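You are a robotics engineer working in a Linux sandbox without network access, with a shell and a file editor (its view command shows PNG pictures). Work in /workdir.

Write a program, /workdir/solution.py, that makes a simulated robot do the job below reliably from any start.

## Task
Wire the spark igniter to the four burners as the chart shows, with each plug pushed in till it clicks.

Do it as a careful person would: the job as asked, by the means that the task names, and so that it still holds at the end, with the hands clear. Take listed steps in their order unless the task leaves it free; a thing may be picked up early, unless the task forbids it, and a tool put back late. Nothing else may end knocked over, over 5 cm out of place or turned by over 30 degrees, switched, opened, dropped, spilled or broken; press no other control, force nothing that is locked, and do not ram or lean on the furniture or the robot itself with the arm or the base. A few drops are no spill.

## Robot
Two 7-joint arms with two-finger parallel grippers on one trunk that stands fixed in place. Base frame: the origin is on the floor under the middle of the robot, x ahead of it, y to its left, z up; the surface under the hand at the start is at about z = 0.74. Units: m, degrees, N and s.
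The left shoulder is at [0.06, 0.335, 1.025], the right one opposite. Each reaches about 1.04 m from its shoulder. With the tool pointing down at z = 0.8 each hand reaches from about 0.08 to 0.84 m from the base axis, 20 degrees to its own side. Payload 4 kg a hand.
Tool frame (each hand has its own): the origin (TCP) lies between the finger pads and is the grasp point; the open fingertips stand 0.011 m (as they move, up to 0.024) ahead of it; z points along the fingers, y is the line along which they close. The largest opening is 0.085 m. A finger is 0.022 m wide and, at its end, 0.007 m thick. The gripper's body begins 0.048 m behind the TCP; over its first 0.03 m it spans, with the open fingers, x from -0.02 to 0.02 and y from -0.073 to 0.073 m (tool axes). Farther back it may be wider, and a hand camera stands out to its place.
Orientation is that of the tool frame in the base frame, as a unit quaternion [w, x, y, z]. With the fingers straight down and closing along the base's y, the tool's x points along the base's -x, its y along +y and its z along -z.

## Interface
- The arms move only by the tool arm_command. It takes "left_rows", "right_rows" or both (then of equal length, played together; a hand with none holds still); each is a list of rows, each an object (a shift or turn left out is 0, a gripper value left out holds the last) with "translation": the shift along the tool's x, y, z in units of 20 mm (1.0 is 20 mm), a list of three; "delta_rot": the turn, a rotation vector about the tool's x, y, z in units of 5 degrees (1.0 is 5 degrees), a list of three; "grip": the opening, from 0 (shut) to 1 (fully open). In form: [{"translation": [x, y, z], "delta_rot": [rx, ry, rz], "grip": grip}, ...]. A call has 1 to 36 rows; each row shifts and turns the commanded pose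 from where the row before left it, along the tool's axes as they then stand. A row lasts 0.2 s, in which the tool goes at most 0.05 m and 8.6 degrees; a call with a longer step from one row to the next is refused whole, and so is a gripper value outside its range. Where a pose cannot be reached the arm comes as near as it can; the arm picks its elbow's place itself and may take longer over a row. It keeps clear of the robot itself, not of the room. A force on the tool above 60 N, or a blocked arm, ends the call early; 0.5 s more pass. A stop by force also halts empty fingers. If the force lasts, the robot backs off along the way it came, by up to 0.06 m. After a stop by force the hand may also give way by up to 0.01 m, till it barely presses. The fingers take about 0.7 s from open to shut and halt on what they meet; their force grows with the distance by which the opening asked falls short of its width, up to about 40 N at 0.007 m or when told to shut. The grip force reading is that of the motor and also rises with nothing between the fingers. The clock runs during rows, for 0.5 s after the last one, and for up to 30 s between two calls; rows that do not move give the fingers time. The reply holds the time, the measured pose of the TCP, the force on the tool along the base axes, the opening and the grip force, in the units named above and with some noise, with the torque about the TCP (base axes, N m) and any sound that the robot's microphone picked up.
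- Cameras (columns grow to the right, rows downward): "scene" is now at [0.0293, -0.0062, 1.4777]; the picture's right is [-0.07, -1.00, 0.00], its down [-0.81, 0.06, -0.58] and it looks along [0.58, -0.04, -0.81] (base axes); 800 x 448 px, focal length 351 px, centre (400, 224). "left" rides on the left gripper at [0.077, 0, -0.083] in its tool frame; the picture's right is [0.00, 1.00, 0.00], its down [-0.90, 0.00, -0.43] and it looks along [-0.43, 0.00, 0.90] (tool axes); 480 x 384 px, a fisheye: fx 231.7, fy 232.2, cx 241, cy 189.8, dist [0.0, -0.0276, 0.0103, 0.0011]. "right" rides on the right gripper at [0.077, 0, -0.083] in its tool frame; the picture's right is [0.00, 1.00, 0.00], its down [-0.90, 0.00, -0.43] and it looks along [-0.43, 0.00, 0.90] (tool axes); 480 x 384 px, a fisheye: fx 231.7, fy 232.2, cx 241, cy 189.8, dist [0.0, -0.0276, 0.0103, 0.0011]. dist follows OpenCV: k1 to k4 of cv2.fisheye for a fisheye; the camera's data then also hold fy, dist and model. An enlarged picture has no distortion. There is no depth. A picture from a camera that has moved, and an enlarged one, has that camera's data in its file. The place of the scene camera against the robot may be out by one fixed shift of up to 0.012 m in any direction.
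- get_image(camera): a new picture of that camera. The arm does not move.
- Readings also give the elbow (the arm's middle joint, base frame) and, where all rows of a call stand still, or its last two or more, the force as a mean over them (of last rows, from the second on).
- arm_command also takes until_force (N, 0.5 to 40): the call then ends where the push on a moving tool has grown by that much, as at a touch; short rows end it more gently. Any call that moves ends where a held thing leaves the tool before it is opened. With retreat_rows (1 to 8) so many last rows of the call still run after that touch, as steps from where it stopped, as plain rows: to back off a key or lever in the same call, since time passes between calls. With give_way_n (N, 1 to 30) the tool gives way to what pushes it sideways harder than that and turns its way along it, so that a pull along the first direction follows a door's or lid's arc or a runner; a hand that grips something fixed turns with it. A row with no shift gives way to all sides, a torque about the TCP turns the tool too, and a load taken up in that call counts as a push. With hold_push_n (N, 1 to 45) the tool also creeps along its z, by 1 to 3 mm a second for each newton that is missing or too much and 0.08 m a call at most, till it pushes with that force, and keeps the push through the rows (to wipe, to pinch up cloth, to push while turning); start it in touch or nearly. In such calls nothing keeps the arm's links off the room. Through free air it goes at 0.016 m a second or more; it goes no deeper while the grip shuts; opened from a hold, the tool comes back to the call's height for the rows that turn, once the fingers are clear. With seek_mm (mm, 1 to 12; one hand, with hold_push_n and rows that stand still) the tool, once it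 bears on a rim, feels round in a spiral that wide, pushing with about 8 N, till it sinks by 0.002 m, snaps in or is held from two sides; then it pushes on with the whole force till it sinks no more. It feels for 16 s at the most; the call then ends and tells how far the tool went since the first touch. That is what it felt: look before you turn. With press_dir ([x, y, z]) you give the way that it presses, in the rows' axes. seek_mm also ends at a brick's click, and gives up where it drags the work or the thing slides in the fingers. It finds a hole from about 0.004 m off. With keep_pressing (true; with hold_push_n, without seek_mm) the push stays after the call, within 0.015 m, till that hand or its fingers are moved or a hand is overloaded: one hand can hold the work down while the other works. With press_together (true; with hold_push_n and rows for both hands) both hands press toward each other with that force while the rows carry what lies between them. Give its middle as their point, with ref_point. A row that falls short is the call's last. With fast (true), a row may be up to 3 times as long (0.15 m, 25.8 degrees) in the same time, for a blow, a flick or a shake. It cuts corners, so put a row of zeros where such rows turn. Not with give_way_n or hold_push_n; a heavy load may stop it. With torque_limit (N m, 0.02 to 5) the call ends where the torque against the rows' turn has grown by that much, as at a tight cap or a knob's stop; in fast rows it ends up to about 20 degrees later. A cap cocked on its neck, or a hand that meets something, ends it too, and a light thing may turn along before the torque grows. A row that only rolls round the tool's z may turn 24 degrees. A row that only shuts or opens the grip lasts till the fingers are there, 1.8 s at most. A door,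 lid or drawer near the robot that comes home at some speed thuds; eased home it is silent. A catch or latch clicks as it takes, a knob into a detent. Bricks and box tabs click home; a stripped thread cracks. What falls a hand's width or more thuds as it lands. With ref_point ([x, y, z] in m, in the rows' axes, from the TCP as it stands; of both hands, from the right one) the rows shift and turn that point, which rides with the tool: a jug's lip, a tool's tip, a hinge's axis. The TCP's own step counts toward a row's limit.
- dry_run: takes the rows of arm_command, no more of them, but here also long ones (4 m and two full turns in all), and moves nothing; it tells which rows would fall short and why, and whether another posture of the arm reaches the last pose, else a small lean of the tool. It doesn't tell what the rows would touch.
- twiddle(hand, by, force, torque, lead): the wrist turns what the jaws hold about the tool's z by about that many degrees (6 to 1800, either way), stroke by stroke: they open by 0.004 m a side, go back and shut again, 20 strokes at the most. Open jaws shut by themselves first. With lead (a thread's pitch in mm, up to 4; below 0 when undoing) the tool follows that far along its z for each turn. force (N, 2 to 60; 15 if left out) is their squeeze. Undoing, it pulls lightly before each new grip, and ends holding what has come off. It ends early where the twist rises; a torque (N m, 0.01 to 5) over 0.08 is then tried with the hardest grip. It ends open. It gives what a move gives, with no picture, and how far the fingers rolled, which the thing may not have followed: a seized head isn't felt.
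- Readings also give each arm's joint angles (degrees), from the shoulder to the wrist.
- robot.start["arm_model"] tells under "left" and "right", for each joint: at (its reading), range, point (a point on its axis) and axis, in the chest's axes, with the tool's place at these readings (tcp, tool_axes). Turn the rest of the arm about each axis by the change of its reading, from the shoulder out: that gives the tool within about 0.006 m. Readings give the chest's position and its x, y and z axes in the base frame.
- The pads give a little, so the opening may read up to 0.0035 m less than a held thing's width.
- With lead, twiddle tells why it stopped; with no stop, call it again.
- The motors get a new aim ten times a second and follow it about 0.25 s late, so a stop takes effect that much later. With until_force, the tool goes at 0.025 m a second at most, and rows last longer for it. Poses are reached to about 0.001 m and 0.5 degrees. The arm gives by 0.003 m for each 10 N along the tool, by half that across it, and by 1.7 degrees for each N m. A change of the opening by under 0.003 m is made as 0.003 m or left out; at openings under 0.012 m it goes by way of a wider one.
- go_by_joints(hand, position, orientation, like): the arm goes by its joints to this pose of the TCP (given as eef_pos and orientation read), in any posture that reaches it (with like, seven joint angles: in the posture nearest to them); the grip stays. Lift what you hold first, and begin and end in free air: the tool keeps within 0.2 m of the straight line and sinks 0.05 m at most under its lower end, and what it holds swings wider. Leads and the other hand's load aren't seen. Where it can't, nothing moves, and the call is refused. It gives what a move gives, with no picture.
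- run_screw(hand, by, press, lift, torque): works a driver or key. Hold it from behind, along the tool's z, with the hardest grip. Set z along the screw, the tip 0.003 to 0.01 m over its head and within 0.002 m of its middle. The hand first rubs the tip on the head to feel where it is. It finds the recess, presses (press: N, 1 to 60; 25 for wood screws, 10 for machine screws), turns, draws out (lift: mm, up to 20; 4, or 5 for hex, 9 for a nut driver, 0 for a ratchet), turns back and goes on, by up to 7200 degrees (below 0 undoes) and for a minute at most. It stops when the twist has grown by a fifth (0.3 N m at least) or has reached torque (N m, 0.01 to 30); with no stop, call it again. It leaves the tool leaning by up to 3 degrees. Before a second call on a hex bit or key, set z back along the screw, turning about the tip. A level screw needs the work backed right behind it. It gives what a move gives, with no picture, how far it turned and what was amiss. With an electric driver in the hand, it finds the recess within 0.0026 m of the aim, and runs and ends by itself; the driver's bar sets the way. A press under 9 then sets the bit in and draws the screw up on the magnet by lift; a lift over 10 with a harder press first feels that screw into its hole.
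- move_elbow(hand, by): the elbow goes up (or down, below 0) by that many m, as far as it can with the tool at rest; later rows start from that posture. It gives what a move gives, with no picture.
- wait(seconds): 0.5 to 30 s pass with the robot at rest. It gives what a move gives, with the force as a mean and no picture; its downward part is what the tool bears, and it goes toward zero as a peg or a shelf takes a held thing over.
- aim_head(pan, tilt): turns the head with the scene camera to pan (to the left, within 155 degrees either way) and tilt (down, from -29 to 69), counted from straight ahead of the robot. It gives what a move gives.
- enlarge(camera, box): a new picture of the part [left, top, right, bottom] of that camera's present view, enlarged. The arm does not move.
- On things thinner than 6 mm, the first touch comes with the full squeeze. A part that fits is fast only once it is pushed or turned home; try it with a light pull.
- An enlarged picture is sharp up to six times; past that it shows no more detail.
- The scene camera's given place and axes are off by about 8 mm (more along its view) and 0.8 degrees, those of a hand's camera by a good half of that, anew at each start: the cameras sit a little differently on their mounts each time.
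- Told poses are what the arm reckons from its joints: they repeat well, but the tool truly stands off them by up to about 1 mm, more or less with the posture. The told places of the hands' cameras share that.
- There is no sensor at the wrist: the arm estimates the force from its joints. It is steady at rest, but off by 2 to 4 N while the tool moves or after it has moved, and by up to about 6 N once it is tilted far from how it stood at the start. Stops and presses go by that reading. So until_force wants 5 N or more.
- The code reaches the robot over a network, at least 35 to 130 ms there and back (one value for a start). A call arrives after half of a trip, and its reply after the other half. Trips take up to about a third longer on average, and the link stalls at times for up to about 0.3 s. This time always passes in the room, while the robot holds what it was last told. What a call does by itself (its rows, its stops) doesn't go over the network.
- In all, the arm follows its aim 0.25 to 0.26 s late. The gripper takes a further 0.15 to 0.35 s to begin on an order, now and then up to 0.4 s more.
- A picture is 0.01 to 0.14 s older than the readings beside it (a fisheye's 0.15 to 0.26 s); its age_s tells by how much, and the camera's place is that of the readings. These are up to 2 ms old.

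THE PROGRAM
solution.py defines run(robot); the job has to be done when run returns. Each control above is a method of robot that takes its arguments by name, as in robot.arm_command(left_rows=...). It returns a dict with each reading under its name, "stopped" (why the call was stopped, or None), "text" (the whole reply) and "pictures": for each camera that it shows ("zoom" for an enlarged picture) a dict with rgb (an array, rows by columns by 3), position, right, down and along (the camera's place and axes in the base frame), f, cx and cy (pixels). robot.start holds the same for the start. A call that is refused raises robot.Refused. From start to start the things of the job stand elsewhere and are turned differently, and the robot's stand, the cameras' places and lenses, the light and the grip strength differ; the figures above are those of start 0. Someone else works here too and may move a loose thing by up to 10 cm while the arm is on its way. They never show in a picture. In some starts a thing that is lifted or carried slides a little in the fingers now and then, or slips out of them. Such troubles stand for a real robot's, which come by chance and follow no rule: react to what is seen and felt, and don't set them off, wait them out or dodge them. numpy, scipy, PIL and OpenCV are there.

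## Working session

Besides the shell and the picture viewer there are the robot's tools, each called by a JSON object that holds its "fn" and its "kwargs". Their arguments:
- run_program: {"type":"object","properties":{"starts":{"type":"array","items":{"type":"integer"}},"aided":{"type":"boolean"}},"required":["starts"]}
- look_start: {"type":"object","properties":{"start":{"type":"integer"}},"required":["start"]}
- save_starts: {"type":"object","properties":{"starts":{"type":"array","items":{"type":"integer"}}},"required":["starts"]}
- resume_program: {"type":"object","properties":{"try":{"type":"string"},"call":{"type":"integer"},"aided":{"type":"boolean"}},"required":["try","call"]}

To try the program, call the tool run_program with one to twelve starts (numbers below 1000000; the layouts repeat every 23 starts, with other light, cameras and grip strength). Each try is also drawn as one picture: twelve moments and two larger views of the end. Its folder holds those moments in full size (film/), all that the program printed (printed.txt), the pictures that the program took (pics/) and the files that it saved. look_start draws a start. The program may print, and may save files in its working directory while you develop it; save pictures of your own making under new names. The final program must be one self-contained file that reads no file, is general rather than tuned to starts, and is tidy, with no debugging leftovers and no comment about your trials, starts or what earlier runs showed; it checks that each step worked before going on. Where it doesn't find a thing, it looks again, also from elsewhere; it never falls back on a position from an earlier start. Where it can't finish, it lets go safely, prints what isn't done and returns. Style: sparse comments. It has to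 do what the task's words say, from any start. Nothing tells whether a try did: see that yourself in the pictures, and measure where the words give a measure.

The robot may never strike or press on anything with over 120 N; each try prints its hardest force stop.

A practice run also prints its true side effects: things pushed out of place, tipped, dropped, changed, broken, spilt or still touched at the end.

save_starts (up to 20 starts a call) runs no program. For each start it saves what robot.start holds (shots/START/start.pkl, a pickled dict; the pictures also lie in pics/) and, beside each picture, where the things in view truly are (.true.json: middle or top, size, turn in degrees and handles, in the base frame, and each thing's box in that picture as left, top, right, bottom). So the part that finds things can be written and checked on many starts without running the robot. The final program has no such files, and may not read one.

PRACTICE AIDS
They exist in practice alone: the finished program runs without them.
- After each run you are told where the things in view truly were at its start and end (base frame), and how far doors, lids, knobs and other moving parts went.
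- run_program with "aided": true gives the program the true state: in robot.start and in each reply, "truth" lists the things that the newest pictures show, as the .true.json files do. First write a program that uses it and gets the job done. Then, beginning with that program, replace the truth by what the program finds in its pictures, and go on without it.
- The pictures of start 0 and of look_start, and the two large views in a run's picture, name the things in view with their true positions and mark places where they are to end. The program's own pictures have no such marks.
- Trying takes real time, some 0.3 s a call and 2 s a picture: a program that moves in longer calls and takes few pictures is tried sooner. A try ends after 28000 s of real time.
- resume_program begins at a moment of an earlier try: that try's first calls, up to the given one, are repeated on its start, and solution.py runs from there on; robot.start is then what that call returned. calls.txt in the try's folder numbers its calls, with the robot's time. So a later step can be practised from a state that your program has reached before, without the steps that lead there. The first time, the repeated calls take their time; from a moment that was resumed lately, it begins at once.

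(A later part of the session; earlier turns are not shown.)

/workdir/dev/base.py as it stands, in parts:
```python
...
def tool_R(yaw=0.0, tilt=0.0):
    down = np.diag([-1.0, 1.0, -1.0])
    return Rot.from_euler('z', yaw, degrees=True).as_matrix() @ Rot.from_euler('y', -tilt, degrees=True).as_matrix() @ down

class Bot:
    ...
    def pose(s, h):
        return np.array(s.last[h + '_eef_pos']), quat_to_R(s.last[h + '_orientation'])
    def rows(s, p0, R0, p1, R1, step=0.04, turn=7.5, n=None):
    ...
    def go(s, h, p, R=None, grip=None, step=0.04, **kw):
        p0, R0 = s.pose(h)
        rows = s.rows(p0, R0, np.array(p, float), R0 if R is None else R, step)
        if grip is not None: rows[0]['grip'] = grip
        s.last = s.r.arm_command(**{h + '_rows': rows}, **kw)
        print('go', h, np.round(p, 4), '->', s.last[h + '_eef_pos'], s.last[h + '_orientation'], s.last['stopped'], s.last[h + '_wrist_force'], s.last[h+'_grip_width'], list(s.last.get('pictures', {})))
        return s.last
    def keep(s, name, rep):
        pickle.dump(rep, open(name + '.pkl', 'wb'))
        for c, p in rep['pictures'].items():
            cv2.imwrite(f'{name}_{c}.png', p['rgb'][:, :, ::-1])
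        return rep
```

View /workdir/v/a.png

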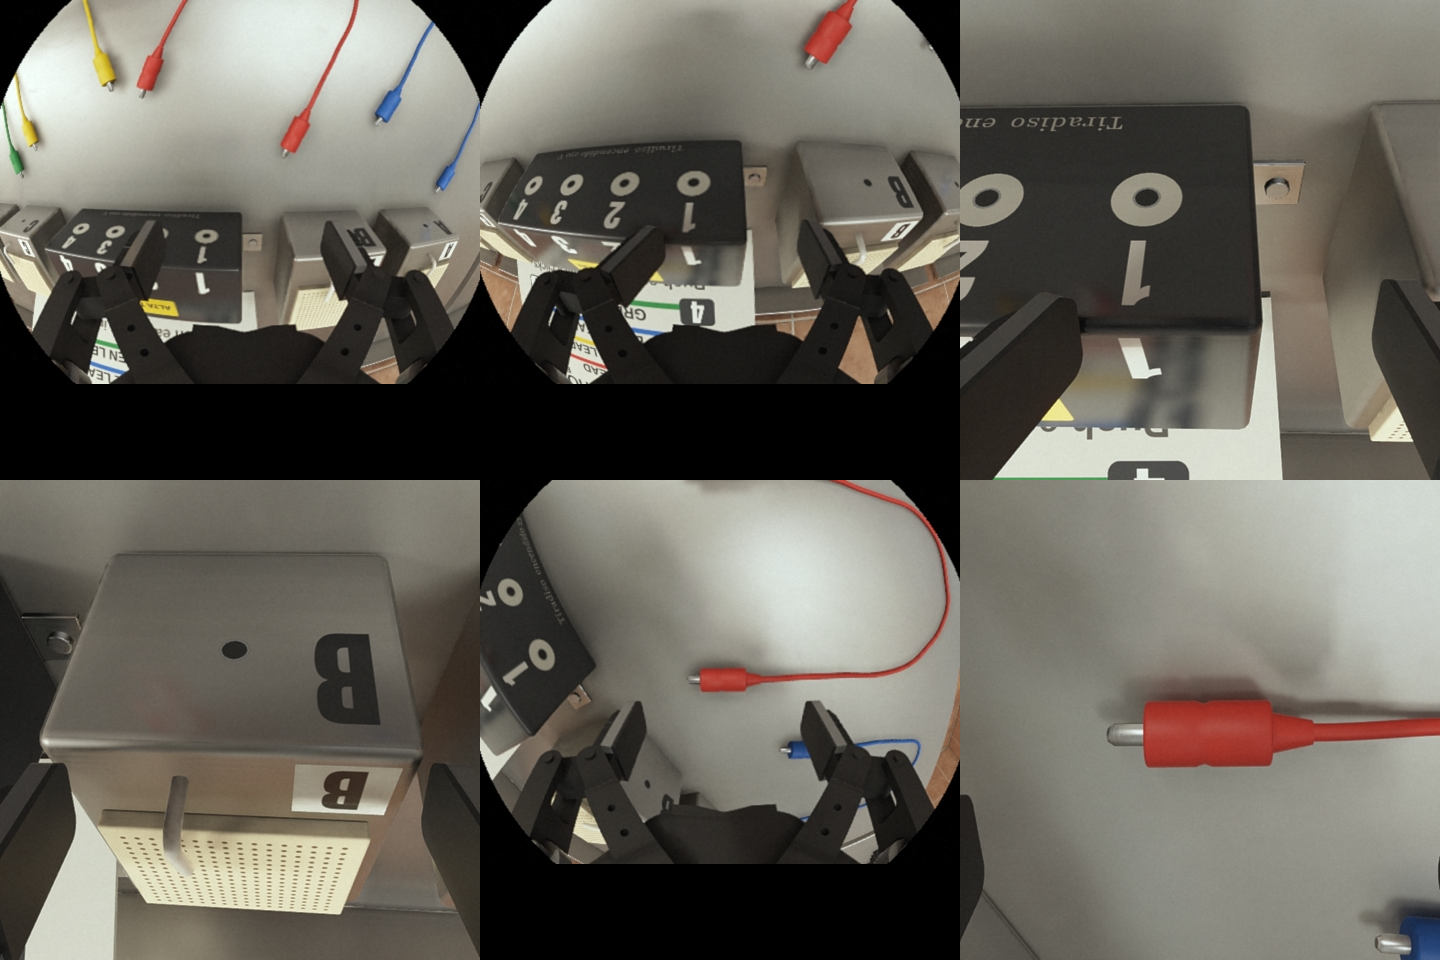

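View /workdir/runs/004_start1/z2_zoom.png

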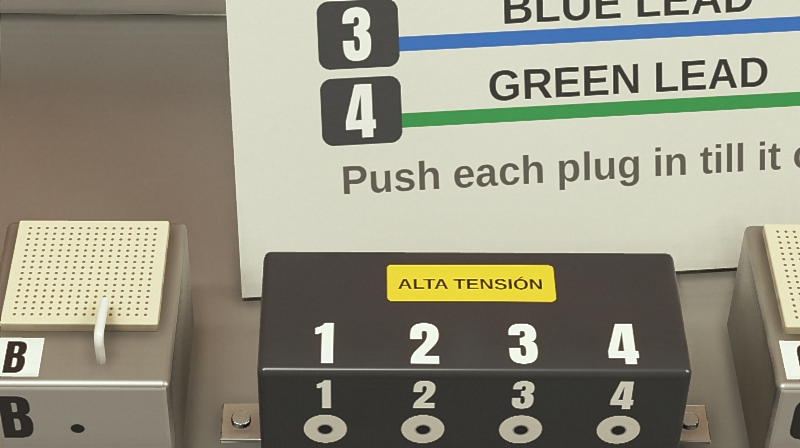

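```bash
cd /workdir/dev; cat > cam.py <<'EOF'
import numpy as np, cv2, pickle
def axes(p): return np.array([p['right'],p['down'],p['along']],float)
def ray(p,uv):
    uv=np.atleast_2d(np.array(uv,float))
    x=(uv[:,0]-p['cx'])/p['f']; y=(uv[:,1]-p['cy'])/p.get('fy',p['f'])
    if p.get('model')=='fisheye':
        k=p['dist']; r=np.hypot(x,y)+1e-12; t=r.copy()
        for _ in range(10):
            t=r/(1+k[0]*t**2+k[1]*t**4+k[2]*t**6+k[3]*t**8)
        d=np.c_[x/r*np.sin(t),y/r*np.sin(t),np.cos(t)]
    else: d=np.c_[x,y,np.ones(len(x))]
    d=d@axes(p); return d/np.linalg.norm(d,axis=1)[:,None]
def proj(p,X):
    c=(np.atleast_2d(X)-p['position'])@axes(p).T
    if p.get('model')=='fisheye':
        k=p['dist']; r=np.hypot(c[:,0],c[:,1])+1e-12; t=np.arctan2(r,c[:,2])
        s=t*(1+k[0]*t**2+k[1]*t**4+k[2]*t**6+k[3]*t**8)/r
    else: s=1/c[:,2]
    return np.c_[p['cx']+p['f']*c[:,0]*s,p['cy']+p.get('fy',p['f'])*c[:,1]*s]
def tri(obs):
    A=np.zeros((3,3));b=np.zeros(3)
    for p,uv in obs:
        d=ray(p,uv)[0];M=np.eye(3)-np.outer(d,d);A+=M;b+=M@p['position']
    X=np.linalg.solve(A,b)
    return X,[np.round(proj(p,X)[0]-uv,1).tolist() for p,uv in obs]
def plane(p,uv,n,c):
    d=ray(p,uv); n=np.array(n,float); t=(c-n@p['position'])/(d@n); return p['position']+d*t[:,None]
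def load(f): 
    r=pickle.load(open(f,'rb')); return list(r['pictures'].values())[0]
EOF
python3 - <<'EOF'
import sys; sys.path.insert(0,'/workdir/dev')
from cam import *
np.set_printoptions(precision=4,suppress=True)
D='/workdir/runs/004_start1/'
P={n:load(D+n+'.pkl') for n in 'h1 h2 h3 h4 h5 h6 h7 z1 z2'.split()}
print(tri([(P['h1'],(206,236)),(P['h3'],(190,197)),(P['h6'],(61,175))]))
print(tri([(P['h2'],(388,183)),(P['h5'],(234,170)),(P['h6'],(167,304))]))
print(tri([(P['h2'],(144,183)),(P['h6'],(30,112))]))
z=P['z1']
for x0 in (0.70,):
  print(plane(z,[(148,373),(262,374),(371,374),(414,374),(458,374),(501,374),(608,374),(720,374)],[0,0,1],0.785))
  print(plane(z,[(104,397),(197,397),(343,398),(524,398),(760,398)],[0,0,1],0.74))
print(plane(P['h7'],[(147,254),(185,253),(185,222),(185,286),(312,252),(354,252)],[0,0,1],0.748))
print(plane(P['h3'],[(190,197),(152,197),(222,197),(181,197),(199,197),(190,105),(190,325),(290,110)],[1,0,0],0.70))
print(plane(P['h5'],[(234,170),(222,170),(247,170),(118,75),(385,78),(45,265),(420,280)],[1,0,0],0.70))
EOF
```

```text
(array([0.6525, 0.0177, 0.7758]), [[-0.5, 1.3], [-8.7, -0.1], [3.8, 2.8]])
(array([0.6522, 0.1382, 0.7771]), [[-1.7, 0.6], [0.3, -1.6], [1.2, 1.1]])
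(array([ 0.6716, -0.0426,  0.7593]), [[0.0, 0.1], [0.1, -0.1]])
[[ 0.637   0.2686  0.785 ]
 [ 0.6355  0.1466  0.785 ]
 [ 0.6354  0.0303  0.785 ]
 [ 0.6354 -0.0156  0.785 ]
 [ 0.6353 -0.0626  0.785 ]
 [ 0.6353 -0.1085  0.785 ]
 [ 0.6352 -0.2227  0.785 ]
 [ 0.6351 -0.3422  0.785 ]]
[[ 0.6403  0.3269  0.74  ]
 [ 0.6402  0.2239  0.74  ]
 [ 0.6386  0.0623  0.74  ]
 [ 0.6385 -0.1377  0.74  ]
 [ 0.6382 -0.3986  0.74  ]]
[[0.587  0.0823 0.748 ]
 [0.5788 0.0859 0.748 ]
 [0.575  0.0787 0.748 ]
 [0.583  0.094  0.748 ]
 [0.5517 0.0985 0.748 ]
 [0.5427 0.1028 0.748 ]]
[[ 0.7     0.0109  0.7339]
 [ 0.7    -0.0055  0.7338]
 [ 0.7     0.0246  0.734 ]
 [ 0.7     0.0071  0.7339]
 [ 0.7     0.0148  0.7339]
 [ 0.7     0.0051  0.6715]
 [ 0.7     0.0165  0.7936]
 [ 0.7     0.0557  0.6763]]
[[0.7    0.1331 0.7326]
 [0.7    0.1282 0.7328]
 [0.7    0.1383 0.7325]
 [0.7    0.0721 0.6707]
 [0.7    0.2004 0.6713]
 [0.7    0.0698 0.78  ]
 [0.7    0.1985 0.7812]]
```

```bash
cd /workdir/dev; cat > e2.py <<'EOF'
def run(robot):
    b = Bot(robot)
    b.go('right', [0.35, -0.42, 1.05], tool_R())
    robot.aim_head(pan=0, tilt=48)
    b.go('left', [0.58, 0.08, 0.90], tool_R(), grip=0.4)
    k = 0
    for p, yaw, tilt in [((0.58,0.08,0.90),0,0),((0.58,0.08,0.83),0,0),((0.58,-0.04,0.83),0,0),((0.58,0.2,0.83),0,0),((0.58,0.14,0.83),-30,15),((0.58,0.0,0.83),30,15),((0.58,0.05,0.82),0,35),((0.58,0.138,0.81),0,15)]:
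        b.go('left', p, tool_R(yaw, tilt))
        b.last = robot.wait(seconds=0.5)
        b.keep(f'v{k}', robot.get_image(camera='left'))
        b.keep(f'w{k}', robot.enlarge(camera='left', box=[90, 0, 390, 300]))
        k += 1
    c = np.array([0.569, 0.097, 0.748]); R = tool_R(-25, 15)
    b.go('left', c - R[:, 2] * 0.016 + [0, 0, 0.04], R)
    b.keep('g0', robot.enlarge(camera='left', box=[160, 130, 320, 290]))
    b.go('left', c - R[:, 2] * 0.016 + [0, 0, -0.003], R, until_force=6)
    print(b.last['text'])
    p, _ = b.pose('left')
    b.go('left', p + [0, 0, 0.002], R)
    b.keep('g1', robot.enlarge(camera='left', box=[160, 160, 320, 320]))
    b.last = robot.arm_command(left_rows=[{'grip': 0.0}]); print(b.last['text'])
    b.keep('g2', robot.enlarge(camera='left', box=[160, 160, 320, 320]))
    b.go('left', p + [0, 0, 0.04], R)
    b.keep('g3', robot.enlarge(camera='left', box=[160, 160, 320, 320]))
    R = tool_R(0, 15)
    b.go('left', np.array([0.60, 0.138, 0.777]) - R[:, 2] * 0.016, R)
    b.last = robot.wait(seconds=0.5)
    b.keep('g4', robot.enlarge(camera='left', box=[160, 160, 320, 320]))
    b.keep('g5', robot.get_image(camera='left'))
    b.keep('g6', robot.get_image(camera='scene'))
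EOF
cat base.py e2.py > ../solution.py
```

```text
(no output)
```

{"fn": "run_program", "kwargs": {"starts": [1], "aided": true}}

```text
start 1: the program ran to its end; ended at 35 s after 49 calls; force stops 0; side effects: ig red lead b is still touched; picture: runs/005_start1/film.png
truly, at the start (base frame, m): red ignition lead middle [0.424, 0.087, 0.743]; red plug middle [0.51, -0.03, 0.748], turned -115.0 degrees; red plug middle [0.569, 0.097, 0.748], turned -115.0 degrees; yellow ignition lead middle [0.403, -0.188, 0.743]; yellow plug middle [0.499, -0.079, 0.748], turned -70.0 degrees; yellow plug middle [0.546, -0.211, 0.748], turned -70.0 degrees; blue ignition lead middle [0.461, 0.318, 0.743]; blue plug middle [0.534, 0.192, 0.748], turned -121.0 degrees; blue plug middle [0.606, 0.311, 0.748], turned -121.0 degrees; green ignition lead middle [0.474, -0.36, 0.743]; green plug middle [0.58, -0.261, 0.748], turned -76.0 degrees; green plug middle [0.615, -0.397, 0.748], turned -76.0 degrees
truly, at the end (base frame, m): red ignition lead middle [0.437, 0.092, 0.749]; red plug middle [0.51, -0.031, 0.748], turned -115.0 degrees; red plug middle [0.599, 0.138, 0.773], turned -91.0 degrees; yellow ignition lead middle [0.403, -0.188, 0.743]; yellow plug middle [0.499, -0.079, 0.748], turned -70.0 degrees; yellow plug middle [0.546, -0.211, 0.748], turned -70.0 degrees; blue ignition lead middle [0.461, 0.318, 0.743]; blue plug middle [0.534, 0.192, 0.748], turned -121.0 degrees; blue plug middle [0.606, 0.311, 0.748], turned -121.0 degrees; green ignition lead middle [0.474, -0.36, 0.743]; green plug middle [0.58, -0.261, 0.748], turned -76.0 degrees; green plug middle [0.615, -0.397, 0.748], turned -76.0 degrees; wiring chart middle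 [0.888, -0.135, 0.873], turned -85.0 degrees
 left [0.5652 0.0988 0.7605] -> [0.5649, 0.0985, 0.7653] [0.126, 0.213, 0.968, -0.03] stopped in row 2 (left hand): the force on the tool changed by as much as was asked; the commanded pose now lies on the row's line, as far along as the tool got [-1.8, 1.2, -0.7] 0.0336 []
clock: 29.8
left_eef_pos: [0.5649, 0.0985, 0.7653]
left_orientation: [0.126, 0.213, 0.968, -0.03]
left_wrist_force: [-1.8, 1.2, -0.7]
left_torque: [-0.23, -0.2, 0.02]
left_grip_width: 0.0336
left_gripper_force: 0.1
left_joint angles: [6.2, 49.2, -28.8, 99.6, 49.2, 27.7, 139.0]
left_elbow: [0.375, 0.302, 1.3021]
right_eef_pos: [0.35, -0.42, 1.0502]
right_orientation: [-0.001, 0.0, 1.0, 0.0]
right_wrist_force: [2.1, -1.4, 1.0]
right_torque: [0.12, 0.31, 0.01]
right_grip_width: 0.0853
right_gripper_force: 0.0
right_joint angles: [-86.0, 30.9, -102.2, 104.1, 30.3, 84.1, 158.4]
right_elbow: [0.062, -0.5411, 1.389]
left joints allow a turn about the tool's z of: [50.0, -360.0]
chest position: [0.0001, -0.0001, 1.0248]
chest axes: [[1.0, 0.0, 0.0], [0.0, 1.0, 0.0], [0.0, 0.0, 1.0]]
head pan, tilt: [0.1, 47.9]
stopped in row 2 (left hand): the force on the tool changed by as much as was asked; the commanded pose now lies on the row's line, as far along as the tool got
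go left [0.5649 0.0985 0.7673] -> [0.5649, 0.0979, 0.7673] [0.131, 0.214, 0.968, -0.03] None [-1.2, 0.9, -2.6] 0.0336 []
clock: 31.9
left_eef_pos: [0.5655, 0.0982, 0.7672]
left_orientation: [0.131, 0.214, 0.968, -0.03]
left_wrist_force: [-1.3, 1.2, -2.7]
left_mean force: [-1.22, 1.18, -2.6]
left_torque: [-0.46, -0.23, -0.04]
left_grip_width: 0.0159
left_gripper_force: 40.5
left_joint angles: [6.6, 48.8, -28.3, 100.0, 49.6, 27.1, 138.3]
left_elbow: [0.3733, 0.3, 1.3041]
right_eef_pos: [0.35, -0.42, 1.0502]
right_orientation: [-0.001, 0.0, 1.0, 0.0]
right_wrist_force: [1.9, -1.3, 0.8]
right_mean force: [2.0, -1.27, 1.01]
right_torque: [0.1, 0.3, 0.02]
right_grip_width: 0.0853
right_gripper_force: 0.1
right_joint angles: [-86.0, 30.9, -102.2, 104.1, 30.3, 84.1, 158.4]
right_elbow: [0.062, -0.5411, 1.389]
left joints allow a turn about the tool's z of: [50.0, -360.0]
chest position: [0.0001, -0.0001, 1.0248]
chest axes: [[1.0, 0.0, 0.0], [0.0, 1.0, 0.0], [0.0, 0.0, 1.0]]
head pan, tilt: [0.1, 47.9]
go left [0.5649 0.0985 0.8053] -> [0.5648, 0.0986, 0.8055] [0.126, 0.214, 0.968, -0.026] None [-0.4, 1.1, -1.4] 0.0159 []
go left [0.5959 0.138  0.7925] -> [0.5958, 0.1376, 0.7919] [0.13, 0.003, 0.992, 0.0] None [-1.8, 0.5, -0.5] 0.0159 []
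```

```bash
cd /workdir/dev; cat > mont.py <<'EOF'
import sys,cv2,numpy as np
# usage: mont.py out cols size files...
out,cols,size=sys.argv[1],int(sys.argv[2]),int(sys.argv[3]); ims=[]
for f in sys.argv[4:]:
    im=cv2.imread(f); s=size/im.shape[1]
    im=cv2.resize(im,None,fx=s,fy=s,interpolation=cv2.INTER_AREA if s<1 else cv2.INTER_CUBIC)
    cv2.putText(im,f.split('/')[-1][:-4],(3,14),0,0.45,(255,0,255),1); ims.append(im)
H=max(i.shape[0] for i in ims)
ims=[cv2.copyMakeBorder(i,0,H-i.shape[0],0,size-i.shape[1],0) for i in ims]
while len(ims)%cols: ims.append(ims[0]*0)
cv2.imwrite(out,np.vstack([np.hstack(ims[i:i+cols]) for i in range(0,len(ims),cols)]))
EOF
cd ../runs/005_start1; python3 ../../dev/mont.py ../../v/a.png 4 400 w?_zoom.png; python3 ../../dev/mont.py ../../v/b.png 3 480 g[0-4]_zoom.png g5_left.png
```

```text
(no output)
```

View /workdir/v/a.png

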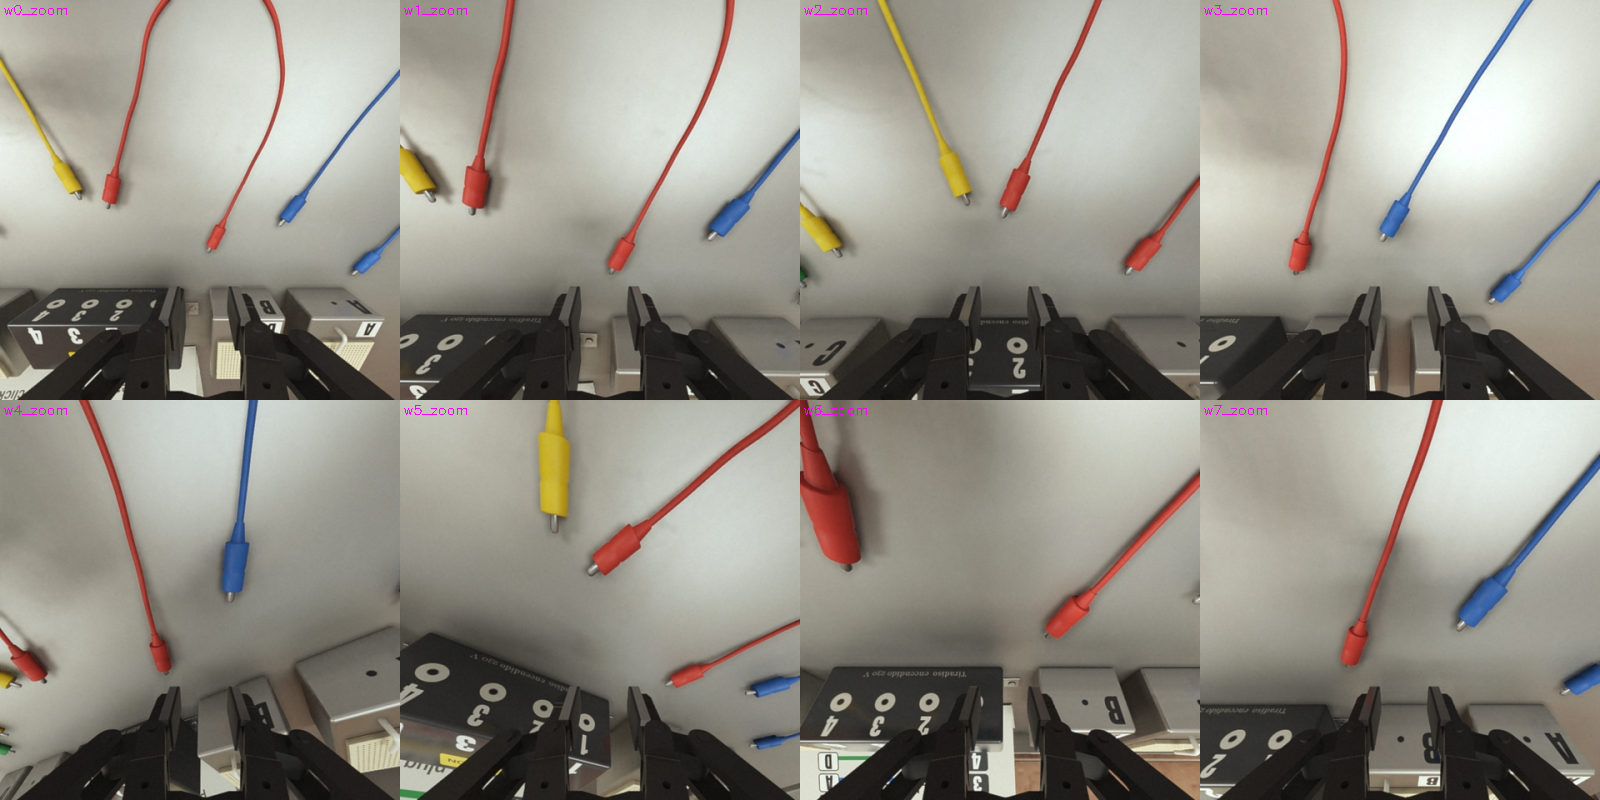

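View /workdir/v/b.png

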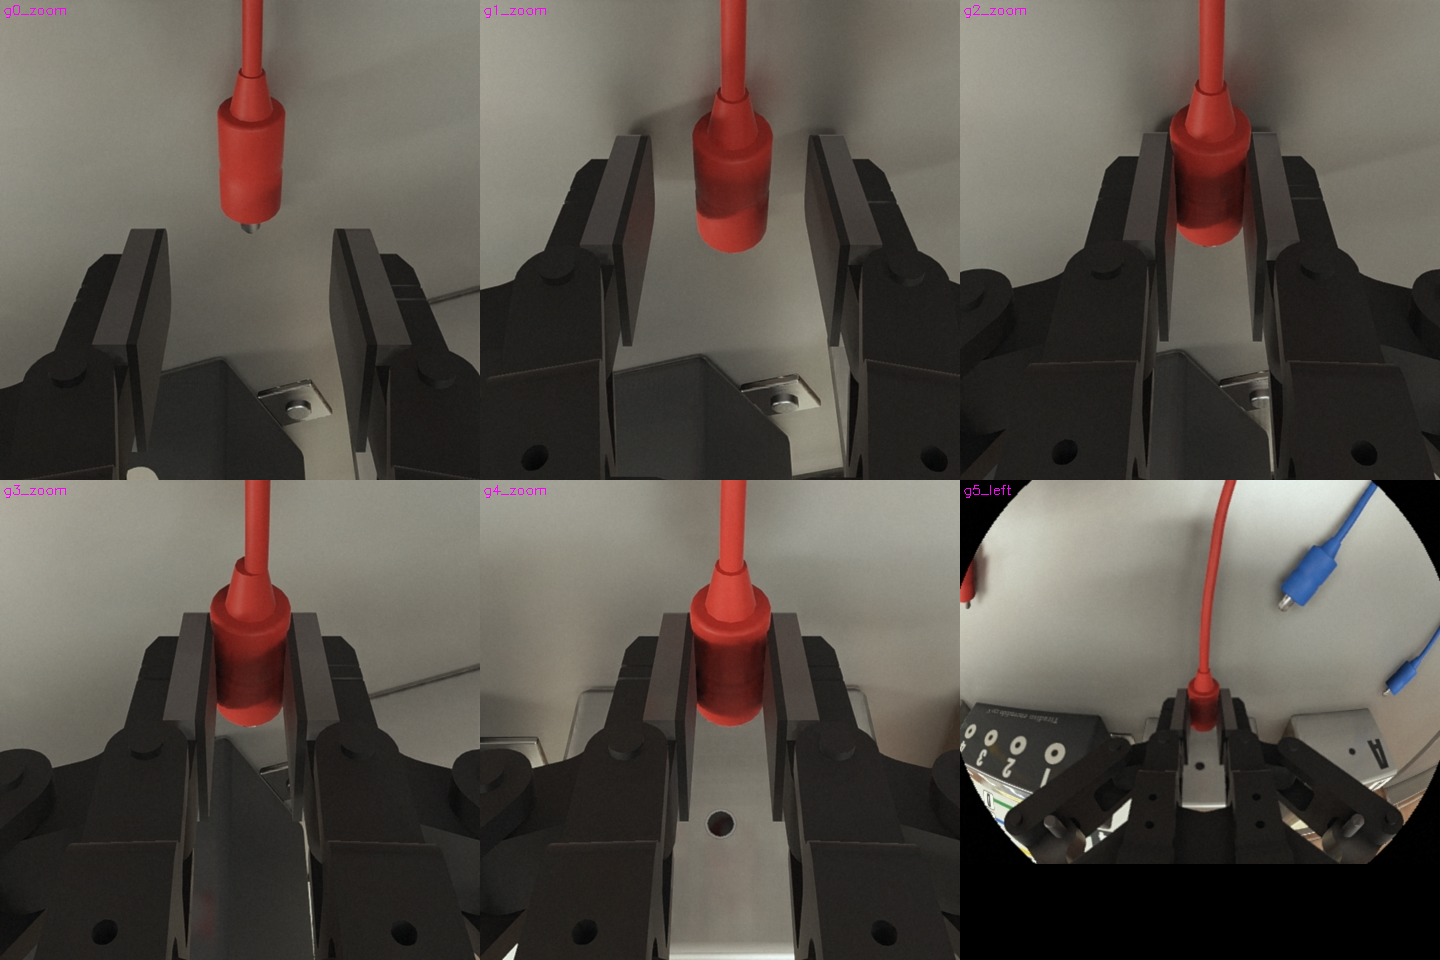

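```bash
cd /workdir/dev; cat > ba.py <<'EOF'
from cam import *
from base import quat_to_R
from scipy.optimize import least_squares
from scipy.spatial.transform import Rotation as Rot
np.set_printoptions(precision=4,suppress=True)
D='/workdir/runs/005_start1/'
S=np.array([[0.652,y,0.776] for y in (0.258,0.138,0.02,-0.025,-0.07,-0.115,-0.232)])
obs=[]
for n in [f'w{k}' for k in range(8)]+['g4']:
    r=pickle.load(open(D+n+'.pkl','rb')); p=r['pictures']['zoom']
    if n=='w0': print(r.keys())
    g=cv2.cvtColor(p['rgb'],cv2.COLOR_RGB2GRAY).astype(np.float32)
    bh=cv2.morphologyEx(g,cv2.MORPH_BLACKHAT,cv2.getStructuringElement(2,(35,35) if n=='g4' else (17,17)))
    m=((bh>0.45*(g+bh))&(bh>35)).astype(np.uint8)
    N,lab,st,ce=cv2.connectedComponentsWithStats(m)
    for j,uv in enumerate(proj(p,S)):
        best=None
        for i in range(1,N):
            w,h,a=st[i,2:]
            if a>12 and a>0.6*w*h and max(w,h)<2*min(w,h) and np.linalg.norm(ce[i]-uv)<(30 if n=='g4' else 12): best=i
        if best: obs.append((p,j,ce[best])); print(n,j,ce[best],uv,st[best,2:])
def corr(p,x):
    A=axes(p); q=dict(p); q['position']=p['position']+x[:3]@A
    B=Rot.from_rotvec(x[3:6]).as_matrix()@A; q['right'],q['down'],q['along']=B; return q
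def res(x):
    X=x[6:].reshape(-1,3)
    return np.r_[np.concatenate([proj(corr(p,x),X[j])[0]-uv for p,j,uv in obs]),x[:3]/0.01,x[3:6]/0.02,(X-S).ravel()/0.1]
o=least_squares(res,np.r_[np.zeros(6),S.ravel()])
print(o.x[:3],np.degrees(o.x[3:6]));print(o.x[6:].reshape(-1,3));print(o.fun[:2*len(obs)].round(1))
print(np.sqrt(np.diag(np.linalg.inv(o.jac.T@o.jac)))*0.5)
EOF
python3 ba.py; tail -8 ../runs/005_start1/calls.txt
```

```text
dict_keys(['stopped', 'text', '0.93 times; it has an f, cx and cy of its own', 'truth', 'pictures'])
w1 4 [ 59.7368 409.6053] [ 69.5481 408.9832] [10  6 38]
w2 3 [260.0513 413.4359] [260.334  412.8226] [ 9  6 39]
w3 2 [ 26.2973 411.3243] [ 35.0963 410.5669] [10  6 37]
w4 0 [445.3382 327.6471] [439.9558 326.7848] [13  7 68]
w5 2 [223.3824 386.0588] [222.5639 384.9773] [ 7  7 34]
w5 3 [171.9783 369.3043] [174.634  369.3954] [ 9  7 46]
w5 4 [111.4655 349.7241] [118.4798 351.1398] [10  7 58]
w6 1 [341.7143 362.4286] [340.2519 359.4013] [ 8  6 35]
w6 3 [154.3571 362.119 ] [158.0408 358.9398] [ 8  7 42]
w6 4 [101.4419 361.9535] [107.5085 358.8119] [ 8  7 43]
w6 5 [ 48.3415 361.878 ] [ 56.8767 358.6836] [ 8  7 41]
w7 0 [392. 407.] [387.143  403.8996] [ 9  7 43]
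w7 1 [240.3571 406.7619] [243.0929 403.7625] [ 8  7 42]
w7 2 [ 95.7347 406.2245] [101.9302 403.6282] [ 9  8 49]
g4 1 [240.169  343.4266] [248.0603 333.5099] [ 27  26 497]
[-0.001   0.0052 -0.0001] [-0.2939  0.2137 -0.1525]
[[ 0.6497  0.2544  0.7845]
 [ 0.6491  0.1342  0.7845]
 [ 0.6496  0.0181  0.784 ]
 [ 0.6497 -0.0278  0.7839]
 [ 0.6498 -0.0738  0.7838]
 [ 0.6501 -0.12    0.7837]
 [ 0.652  -0.232   0.776 ]]
[ 0.1 -0.  -0.  -0.  -0.1 -0.1 -0.   0.1 -0.  -0.   0.   0.1  0.   0.1
 -0.   0.  -0.1 -0.1 -0.1 -0.   0.  -0.   0.1 -0.2  0.3 -0.3  0.1  0.
 -0.1  0.1]
[0.0011 0.0013 0.0009 0.0061 0.0044 0.0029 0.0016 0.0014 0.0017 0.0013
 0.0008 0.0013 0.0007 0.0009 0.0011 0.0008 0.0008 0.0011 0.0007 0.0009
 0.0011 0.0352 0.0332 0.0129 0.05   0.05   0.05  ]
42 31.9 s enlarge
43 32.8 s arm_command
44 32.9 s enlarge
45 34.2 s arm_command
46 35.3 s wait
47 35.3 s enlarge
48 35.4 s get_image
49 35.4 s get_image
```

```bash
cd /workdir/dev; cat > e3.py <<'EOF'
def run(robot):
    b = Bot(robot)
    b.last = robot.wait(seconds=0.5)
    R = tool_R(0, 15)
    b.go('left', [0.617, 0.1342, 0.8035], R)
    b.last = robot.wait(seconds=0.5)
    b.keep('i0', robot.enlarge(camera='left', box=[160, 160, 320, 320]))
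    def show():
        r = b.last
        print(r['left_eef_pos'], r['left_orientation'], r['left_wrist_force'], r['left_torque'], r['left_grip_width'], r['stopped'], [k for k in r if not k.startswith(('left', 'right', 'chest', 'head', 'clock', 'text', 'pictures', 'stopped', 'truth'))], [l for l in r['text'].split('\n') if 'click' in l or 'sound' in l])
    for i in range(14):
        b.last = robot.arm_command(left_rows=[{'translation': (R.T @ [0.002, 0, 0] / 0.02).tolist()}]); show()
        if b.last['left_wrist_force'][0] < -40: break
    b.keep('i1', robot.enlarge(camera='left', box=[160, 160, 320, 320]))
    p, _ = b.pose('left')
    for i in range(6):
        b.last = robot.arm_command(left_rows=[{'translation': (R.T @ [-0.002, 0, 0] / 0.02).tolist()}]); show()
        if b.last['left_wrist_force'][0] > 3: break
    b.last = robot.arm_command(left_rows=[{'grip': 0.35}]); show()
    b.go('left', p + [-0.01, 0, 0.05], R)
    b.keep('i2', robot.enlarge(camera='left', box=[160, 160, 320, 320]))
    b.go('left', p + [0.0, 0.05, 0.08], tool_R())
    b.keep('i3', robot.enlarge(camera='left', box=[100, 130, 260, 290]))
EOF
cat base.py e3.py > ../solution.py
```

```text
(no output)
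```

{"fn": "resume_program", "kwargs": {"try": "runs/005_start1", "call": 49, "aided": true}}

```text
start 1: the program ran to its end; ended at 57 s after 30 calls; force stops 0; side effects: none; picture: runs/006_start1/film.png
truly, at the start (base frame, m): red ignition lead middle [0.424, 0.087, 0.743]; red plug middle [0.51, -0.03, 0.748], turned -115.0 degrees; red plug middle [0.569, 0.097, 0.748], turned -115.0 degrees; yellow ignition lead middle [0.403, -0.188, 0.743]; yellow plug middle [0.499, -0.079, 0.748], turned -70.0 degrees; yellow plug middle [0.546, -0.211, 0.748], turned -70.0 degrees; blue ignition lead middle [0.461, 0.318, 0.743]; blue plug middle [0.534, 0.192, 0.748], turned -121.0 degrees; blue plug middle [0.606, 0.311, 0.748], turned -121.0 degrees; green ignition lead middle [0.474, -0.36, 0.743]; green plug middle [0.58, -0.261, 0.748], turned -76.0 degrees; green plug middle [0.615, -0.397, 0.748], turned -76.0 degrees
truly, at the end (base frame, m): red ignition lead middle [0.46, 0.097, 0.751]; red plug middle [0.51, -0.031, 0.748], turned -115.0 degrees; red plug middle [0.634, 0.135, 0.784], turned -90.0 degrees; yellow ignition lead middle [0.403, -0.188, 0.743]; yellow plug middle [0.499, -0.079, 0.748], turned -70.0 degrees; yellow plug middle [0.546, -0.211, 0.748], turned -70.0 degrees; blue ignition lead middle [0.461, 0.318, 0.743]; blue plug middle [0.534, 0.192, 0.748], turned -121.0 degrees; blue plug middle [0.606, 0.311, 0.748], turned -121.0 degrees; green ignition lead middle [0.474, -0.36, 0.743]; green plug middle [0.58, -0.261, 0.748], turned -76.0 degrees; green plug middle [0.615, -0.397, 0.748], turned -76.0 degrees; wiring chart middle [0.888, -0.135, 0.873], turned -85.0 degrees
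19, 0.1347, 0.8036] [0.13, 0.0, 0.992, 0.0] [-1.0, 1.3, 0.5] [-0.49, -0.09, 0.02] 0.0159 None [] []
[0.6212, 0.1346, 0.8035] [0.13, 0.0, 0.992, 0.0] [-1.2, 1.0, 0.6] [-0.39, -0.07, -0.01] 0.0159 None [] []
[0.6224, 0.1345, 0.8041] [0.13, 0.0, 0.992, 0.0] [-3.2, 1.7, 2.9] [-0.4, 0.0, -0.1] 0.0159 None [] []
[0.6231, 0.1348, 0.8041] [0.129, 0.0, 0.992, 0.001] [-5.7, 1.8, 3.7] [-0.42, 0.09, -0.07] 0.0159 None [] []
[0.6239, 0.1347, 0.8043] [0.128, 0.0, 0.992, 0.001] [-8.5, 2.2, 5.2] [-0.29, 0.12, -0.05] 0.0159 None [] []
[0.6247, 0.1345, 0.8043] [0.127, 0.0, 0.992, 0.001] [-10.4, 2.3, 6.1] [-0.26, 0.05, 0.01] 0.0159 None [] []
[0.6248, 0.1345, 0.8044] [0.125, 0.0, 0.992, 0.002] [-12.8, 2.6, 6.8] [-0.26, 0.08, 0.02] 0.0159 None [] []
[0.6257, 0.1345, 0.804] [0.124, 0.0, 0.992, 0.002] [-13.6, 3.0, 7.0] [-0.29, 0.16, 0.01] 0.0159 None [] []
[0.6262, 0.1345, 0.8041] [0.123, 0.0, 0.992, 0.002] [-16.4, 3.4, 7.5] [-0.33, 0.23, -0.02] 0.0159 None [] []
[0.6271, 0.1345, 0.8035] [0.12, 0.0, 0.993, 0.003] [-19.0, 4.1, 7.8] [-0.27, 0.32, -0.02] 0.0159 None [] []
[0.6272, 0.1345, 0.8033] [0.119, 0.001, 0.993, 0.003] [-21.9, 4.6, 9.0] [-0.3, 0.33, -0.01] 0.0159 None [] []
[0.6277, 0.1346, 0.8034] [0.117, 0.0, 0.993, 0.003] [-25.0, 4.9, 10.5] [-0.22, 0.4, -0.03] 0.0159 None [] []
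[0.6279, 0.1346, 0.8035] [0.117, 0.0, 0.993, 0.004] [-27.0, 5.1, 11.0] [-0.23, 0.44, -0.02] 0.0159 None [] []
[0.6321, 0.1344, 0.8034] [0.117, 0.0, 0.993, 0.003] [-24.7, 4.5, 10.4] [-0.17, 0.46, -0.03] 0.0159 None ['heard'] []
[0.6321, 0.1344, 0.8034] [0.117, 0.0, 0.993, 0.003] [-20.3, 3.7, 8.5] [-0.19, 0.52, -0.05] 0.0159 None [] []
[0.632, 0.1344, 0.8034] [0.118, 0.0, 0.993, 0.003] [-16.5, 3.3, 7.2] [-0.22, 0.54, -0.07] 0.0159 None [] []
[0.6319, 0.1344, 0.8033] [0.119, 0.0, 0.993, 0.002] [-13.0, 2.8, 6.0] [-0.23, 0.49, -0.07] 0.0159 None [] []
[0.6318, 0.1345, 0.8032] [0.122, 0.0, 0.993, 0.001] [-9.4, 2.3, 5.0] [-0.22, 0.44, -0.08] 0.0159 None [] []
[0.6317, 0.1345, 0.8032] [0.123, 0.0, 0.992, 0.001] [-7.4, 2.0, 4.1] [-0.24, 0.4, -0.09] 0.0159 None [] []
[0.6316, 0.1345, 0.8031] [0.125, 0.0, 0.992, 0.0] [-3.8, 1.1, 2.9] [-0.24, 0.35, -0.1] 0.0159 None [] []
[0.6316, 0.1345, 0.8031] [0.125, 0.0, 0.992, 0.0] [-0.3, 0.2, 0.9] [-0.24, 0.12, -0.13] 0.0296 None [] []
go left [0.6221 0.1344 0.8534] -> [0.6229, 0.1344, 0.8532] [0.135, -0.001, 0.991, 0.001] None [-0.9, 1.8, -1.0] 0.0296 []
go left [0.6321 0.1844 0.8834] -> [0.6319, 0.1842, 0.8838] [0.0, 0.001, 1.0, 0.0] None [-0.1, -1.0, -1.4] 0.0296 []
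```

```bash
cd /workdir/dev; cat > e4.py <<'EOF'
def run(robot):
    b = Bot(robot)
    b.last = robot.wait(seconds=0.5)
    R = tool_R(0, 15)
    def show(t):
        r = b.last
        print(t, r['clock'], r['left_eef_pos'], r['left_wrist_force'], r['stopped'], r.get('heard'), [k for k in r if not k.startswith(('left', 'right', 'chest', 'head', 'clock', 'text', 'pictures', 'stopped', 'truth', 'heard'))])
    def go(p, **kw):
        p0, R0 = b.pose('left')
        b.last = robot.arm_command(left_rows=b.rows(p0, R0, np.array(p), R, 0.01), **kw)
    home = np.array([0.615, 0.1342, 0.8035])
    for dy, dz in [(0.005, 0), (0.003, 0), (0, 0.003), (0, -0.003), (0.002, 0), (0, 0.002), (0, -0.002), (-0.002, 0), (0.001, 0)]:
        go(home + [0, dy, dz]); go(home + [0, dy, dz]); show(f'pre {dy} {dz}')
        go(home + [0.03, dy, dz], until_force=14); show('   push')
        b.last = robot.arm_command(left_rows=[{'translation': (R.T @ [-0.01, 0, 0] / 0.02).tolist()}] * 2); show('   back')
    go(home + [0.003, 0.004, 0.002])
    b.last = robot.arm_command(left_rows=[{'translation': [0, 0, 0]}] * 5, hold_push_n=40, seek_mm=6, press_dir=(R.T @ [1, 0, 0]).tolist()); show('seek')
    print(b.last['text'][-600:])
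    for i in range(3):
        b.last = robot.arm_command(left_rows=[{'translation': (R.T @ [-0.008, 0, 0] / 0.02).tolist()}]); show('pull')
    for i in range(12):
        b.last = robot.arm_command(left_rows=[{'translation': (R.T @ [-0.003, 0, 0] / 0.02).tolist()}]); show('pull')
EOF
cat base.py e4.py > ../solution.py; cd ../runs/006_start1;  python3 ../../dev/mont.py ../../v/b.png 4 400 i[0-3]_zoom.png
```

```text
(no output)
```

{"fn": "resume_program", "kwargs": {"try": "runs/005_start1", "call": 49}}

```text
start 1: the program ran to its end; ended at 94 s after 54 calls; force stops 0; side effects: ig red lead b is still touched; picture: runs/007_start1/film.png
truly, at the start (base frame, m): red ignition lead middle [0.424, 0.087, 0.743]; red plug middle [0.51, -0.03, 0.748], turned -115.0 degrees; red plug middle [0.569, 0.097, 0.748], turned -115.0 degrees; yellow ignition lead middle [0.403, -0.188, 0.743]; yellow plug middle [0.499, -0.079, 0.748], turned -70.0 degrees; yellow plug middle [0.546, -0.211, 0.748], turned -70.0 degrees; blue ignition lead middle [0.461, 0.318, 0.743]; blue plug middle [0.534, 0.192, 0.748], turned -121.0 degrees; blue plug middle [0.606, 0.311, 0.748], turned -121.0 degrees; green ignition lead middle [0.474, -0.36, 0.743]; green plug middle [0.58, -0.261, 0.748], turned -76.0 degrees; green plug middle [0.615, -0.397, 0.748], turned -76.0 degrees
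truly, at the end (base frame, m): red ignition lead middle [0.427, 0.093, 0.756]; red plug middle [0.51, -0.031, 0.748], turned -115.0 degrees; red plug middle [0.577, 0.135, 0.796], turned -90.0 degrees; yellow ignition lead middle [0.403, -0.188, 0.743]; yellow plug middle [0.499, -0.079, 0.748], turned -70.0 degrees; yellow plug middle [0.546, -0.211, 0.748], turned -70.0 degrees; blue ignition lead middle [0.461, 0.318, 0.743]; blue plug middle [0.534, 0.192, 0.748], turned -121.0 degrees; blue plug middle [0.606, 0.311, 0.748], turned -121.0 degrees; green ignition lead middle [0.474, -0.36, 0.743]; green plug middle [0.58, -0.261, 0.748], turned -76.0 degrees; green plug middle [0.615, -0.397, 0.748], turned -76.0 degrees; wiring chart middle [0.888, -0.135, 0.873], turned -85.0 degrees
804] [-0.6, 1.1, -1.1] None None []
   push 70.2 [0.6231, 0.1324, 0.8029] [-1.7, 1.0, -0.9] stopped in row 3 (left hand): the force on the tool changed by as much as was asked; the commanded pose now lies on the row's line, as far along as the tool got None []
   back 71.1 [0.6033, 0.1323, 0.8042] [0.4, 0.2, -0.7] None None []
pre 0.001 0 72.8 [0.6149, 0.135, 0.8034] [-2.0, 0.1, -0.3] None None []
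   push 74.4 [0.6264, 0.1345, 0.8024] [-1.3, 1.0, 0.3] stopped in row 4 (left hand): the force on the tool changed by as much as was asked; the commanded pose now lies on the row's line, as far along as the tool got None []
   back 75.3 [0.6059, 0.1353, 0.8041] [0.1, 1.2, -0.5] None None []
seek 82.4 [0.6373, 0.1345, 0.8046] [-3.9, 0.7, 1.8] stopped in row 5 (left hand): it sank and bears again, or is held from two sides; the commanded pose is now the measured one snap ['the left tool went since the first touch']
6]
right_torque: [0.22, 0.21, -0.08]
right_grip_width: 0.0853
right_gripper_force: 0.0
right_joint angles: [-86.0, 30.9, -102.3, 104.1, 30.3, 84.1, 158.3]
right_elbow: [0.0622, -0.541, 1.3891]
left joints allow a turn about the tool's z of: [50.0, -360.0]
the left tool went since the first touch: [0.0148, -0.0031, -0.0002]
chest position: [-0.0, -0.0001, 1.0248]
chest axes: [[1.0, 0.0, 0.0001], [0.0, 1.0, 0.0], [-0.0001, 0.0, 1.0]]
head pan, tilt: [0.1, 47.9]
heard: snap
stopped in row 5 (left hand): it sank and bears again, or is held from two sides; the commanded pose is now the measured one
pull 83.1 [0.6369, 0.1346, 0.8044] [11.1, -2.7, -5.8] None None []
pull 83.9 [0.6223, 0.1345, 0.8078] [-0.9, 0.9, 0.6] None pop []
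pull 84.6 [0.6149, 0.1346, 0.8089] [0.2, 0.8, -0.6] None None []
pull 85.4 [0.6119, 0.1345, 0.809] [0.3, -0.1, -1.2] None None []
pull 86.1 [0.6087, 0.1344, 0.8097] [0.6, -0.6, -1.6] None None []
pull 86.8 [0.6052, 0.1343, 0.8101] [1.4, -0.1, -1.5] None None []
pull 87.6 [0.603, 0.1345, 0.8115] [1.8, -0.2, -2.0] None None []
pull 88.3 [0.5997, 0.1346, 0.8117] [1.4, 0.5, -1.1] None None []
pull 89.1 [0.5968, 0.1345, 0.8126] [0.5, -0.1, -0.9] None None []
pull 89.8 [0.594, 0.1346, 0.8132] [1.5, 0.4, -1.1] None None []
pull 90.6 [0.591, 0.1345, 0.8136] [1.6, 0.8, -2.1] None None []
pull 91.3 [0.5881, 0.1345, 0.8144] [1.1, 0.7, -2.2] None None []
pull 92.0 [0.5852, 0.1346, 0.8147] [0.7, 0.5, -1.1] None None []
pull 92.8 [0.5822, 0.1343, 0.8157] [0.6, -0.4, -1.4] None None []
pull 93.5 [0.5792, 0.1344, 0.8157] [0.5, -0.6, -0.4] None None []
```

```bash
cd /workdir/runs; cat 007*/printed.txt | cut -c1-330 | sed 's/stopped in row.*got/STOP/' | head -32
```

```text
pre 0.005 0 38.4 [0.6152, 0.1389, 0.8035] [-1.2, 1.6, 0.4] None None []
   push 39.8 [0.6221, 0.1399, 0.804] [-2.4, 0.6, 2.0] STOP None []
   back 40.8 [0.6025, 0.1397, 0.8034] [-0.5, 0.9, 0.7] None None []
pre 0.003 0 42.5 [0.6148, 0.137, 0.8042] [-1.1, 0.8, -0.8] None None []
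   push 44.1 [0.6265, 0.1347, 0.8031] [-0.9, -0.4, -0.8] STOP None []
   back 45.0 [0.6072, 0.1373, 0.8048] [0.1, 0.8, 0.3] None None []
pre 0 0.003 46.5 [0.6146, 0.1339, 0.8074] [-1.1, 1.6, 0.3] None None []
   push 48.0 [0.6223, 0.1336, 0.8074] [-3.5, 1.5, 1.1] STOP None []
   back 48.9 [0.6026, 0.1339, 0.807] [-1.2, 1.3, -0.2] None None []
pre 0 -0.003 50.6 [0.615, 0.1338, 0.801] [-0.8, 1.5, -0.4] None None []
   push 52.1 [0.6225, 0.1335, 0.8001] [-0.9, 1.3, 0.2] STOP None []
   back 53.0 [0.6025, 0.1335, 0.8008] [0.2, 0.9, -0.7] None None []
pre 0.002 0 54.7 [0.6153, 0.1363, 0.8035] [-0.2, -0.2, -1.0] None None []
   push 56.3 [0.6268, 0.1346, 0.8031] [1.9, -0.2, -0.9] STOP None []
   back 58.1 [0.6066, 0.1355, 0.8038] [-0.2, 0.0, -1.4] None None []
pre 0 0.002 60.4 [0.6156, 0.1343, 0.8062] [0.5, 0.2, -0.7] None None []
   push 62.0 [0.6265, 0.1345, 0.8031] [-1.3, 0.3, -2.6] STOP None []
   back 62.9 [0.6067, 0.1353, 0.8068] [-0.7, 1.1, -1.2] None None []
pre 0 -0.002 64.4 [0.6157, 0.1347, 0.8021] [-1.3, 1.8, -0.6] None None []
   push 66.0 [0.6258, 0.1347, 0.8021] [0.0, 2.2, 0.6] STOP None []
   back 66.9 [0.605, 0.1348, 0.801] [0.3, 2.4, 1.0] None None []
pre -0.002 0 68.7 [0.6152, 0.132, 0.804] [-0.6, 1.1, -1.1] None None []
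   push 70.2 [0.6231, 0.1324, 0.8029] [-1.7, 1.0, -0.9] STOP None []
   back 71.1 [0.6033, 0.1323, 0.8042] [0.4, 0.2, -0.7] None None []
pre 0.001 0 72.8 [0.6149, 0.135, 0.8034] [-2.0, 0.1, -0.3] None None []
   push 74.4 [0.6264, 0.1345, 0.8024] [-1.3, 1.0, 0.3] STOP None []
   back 75.3 [0.6059, 0.1353, 0.8041] [0.1, 1.2, -0.5] None None []
seek 82.4 [0.6373, 0.1345, 0.8046] [-3.9, 0.7, 1.8] stopped in row 5 (left hand): it sank and bears again, or is held from two sides; the commanded pose is now the measured one snap ['the left tool went since the first touch']
6]
right_torque: [0.22, 0.21, -0.08]
right_grip_width: 0.0853
right_gripper_force: 0.0
```

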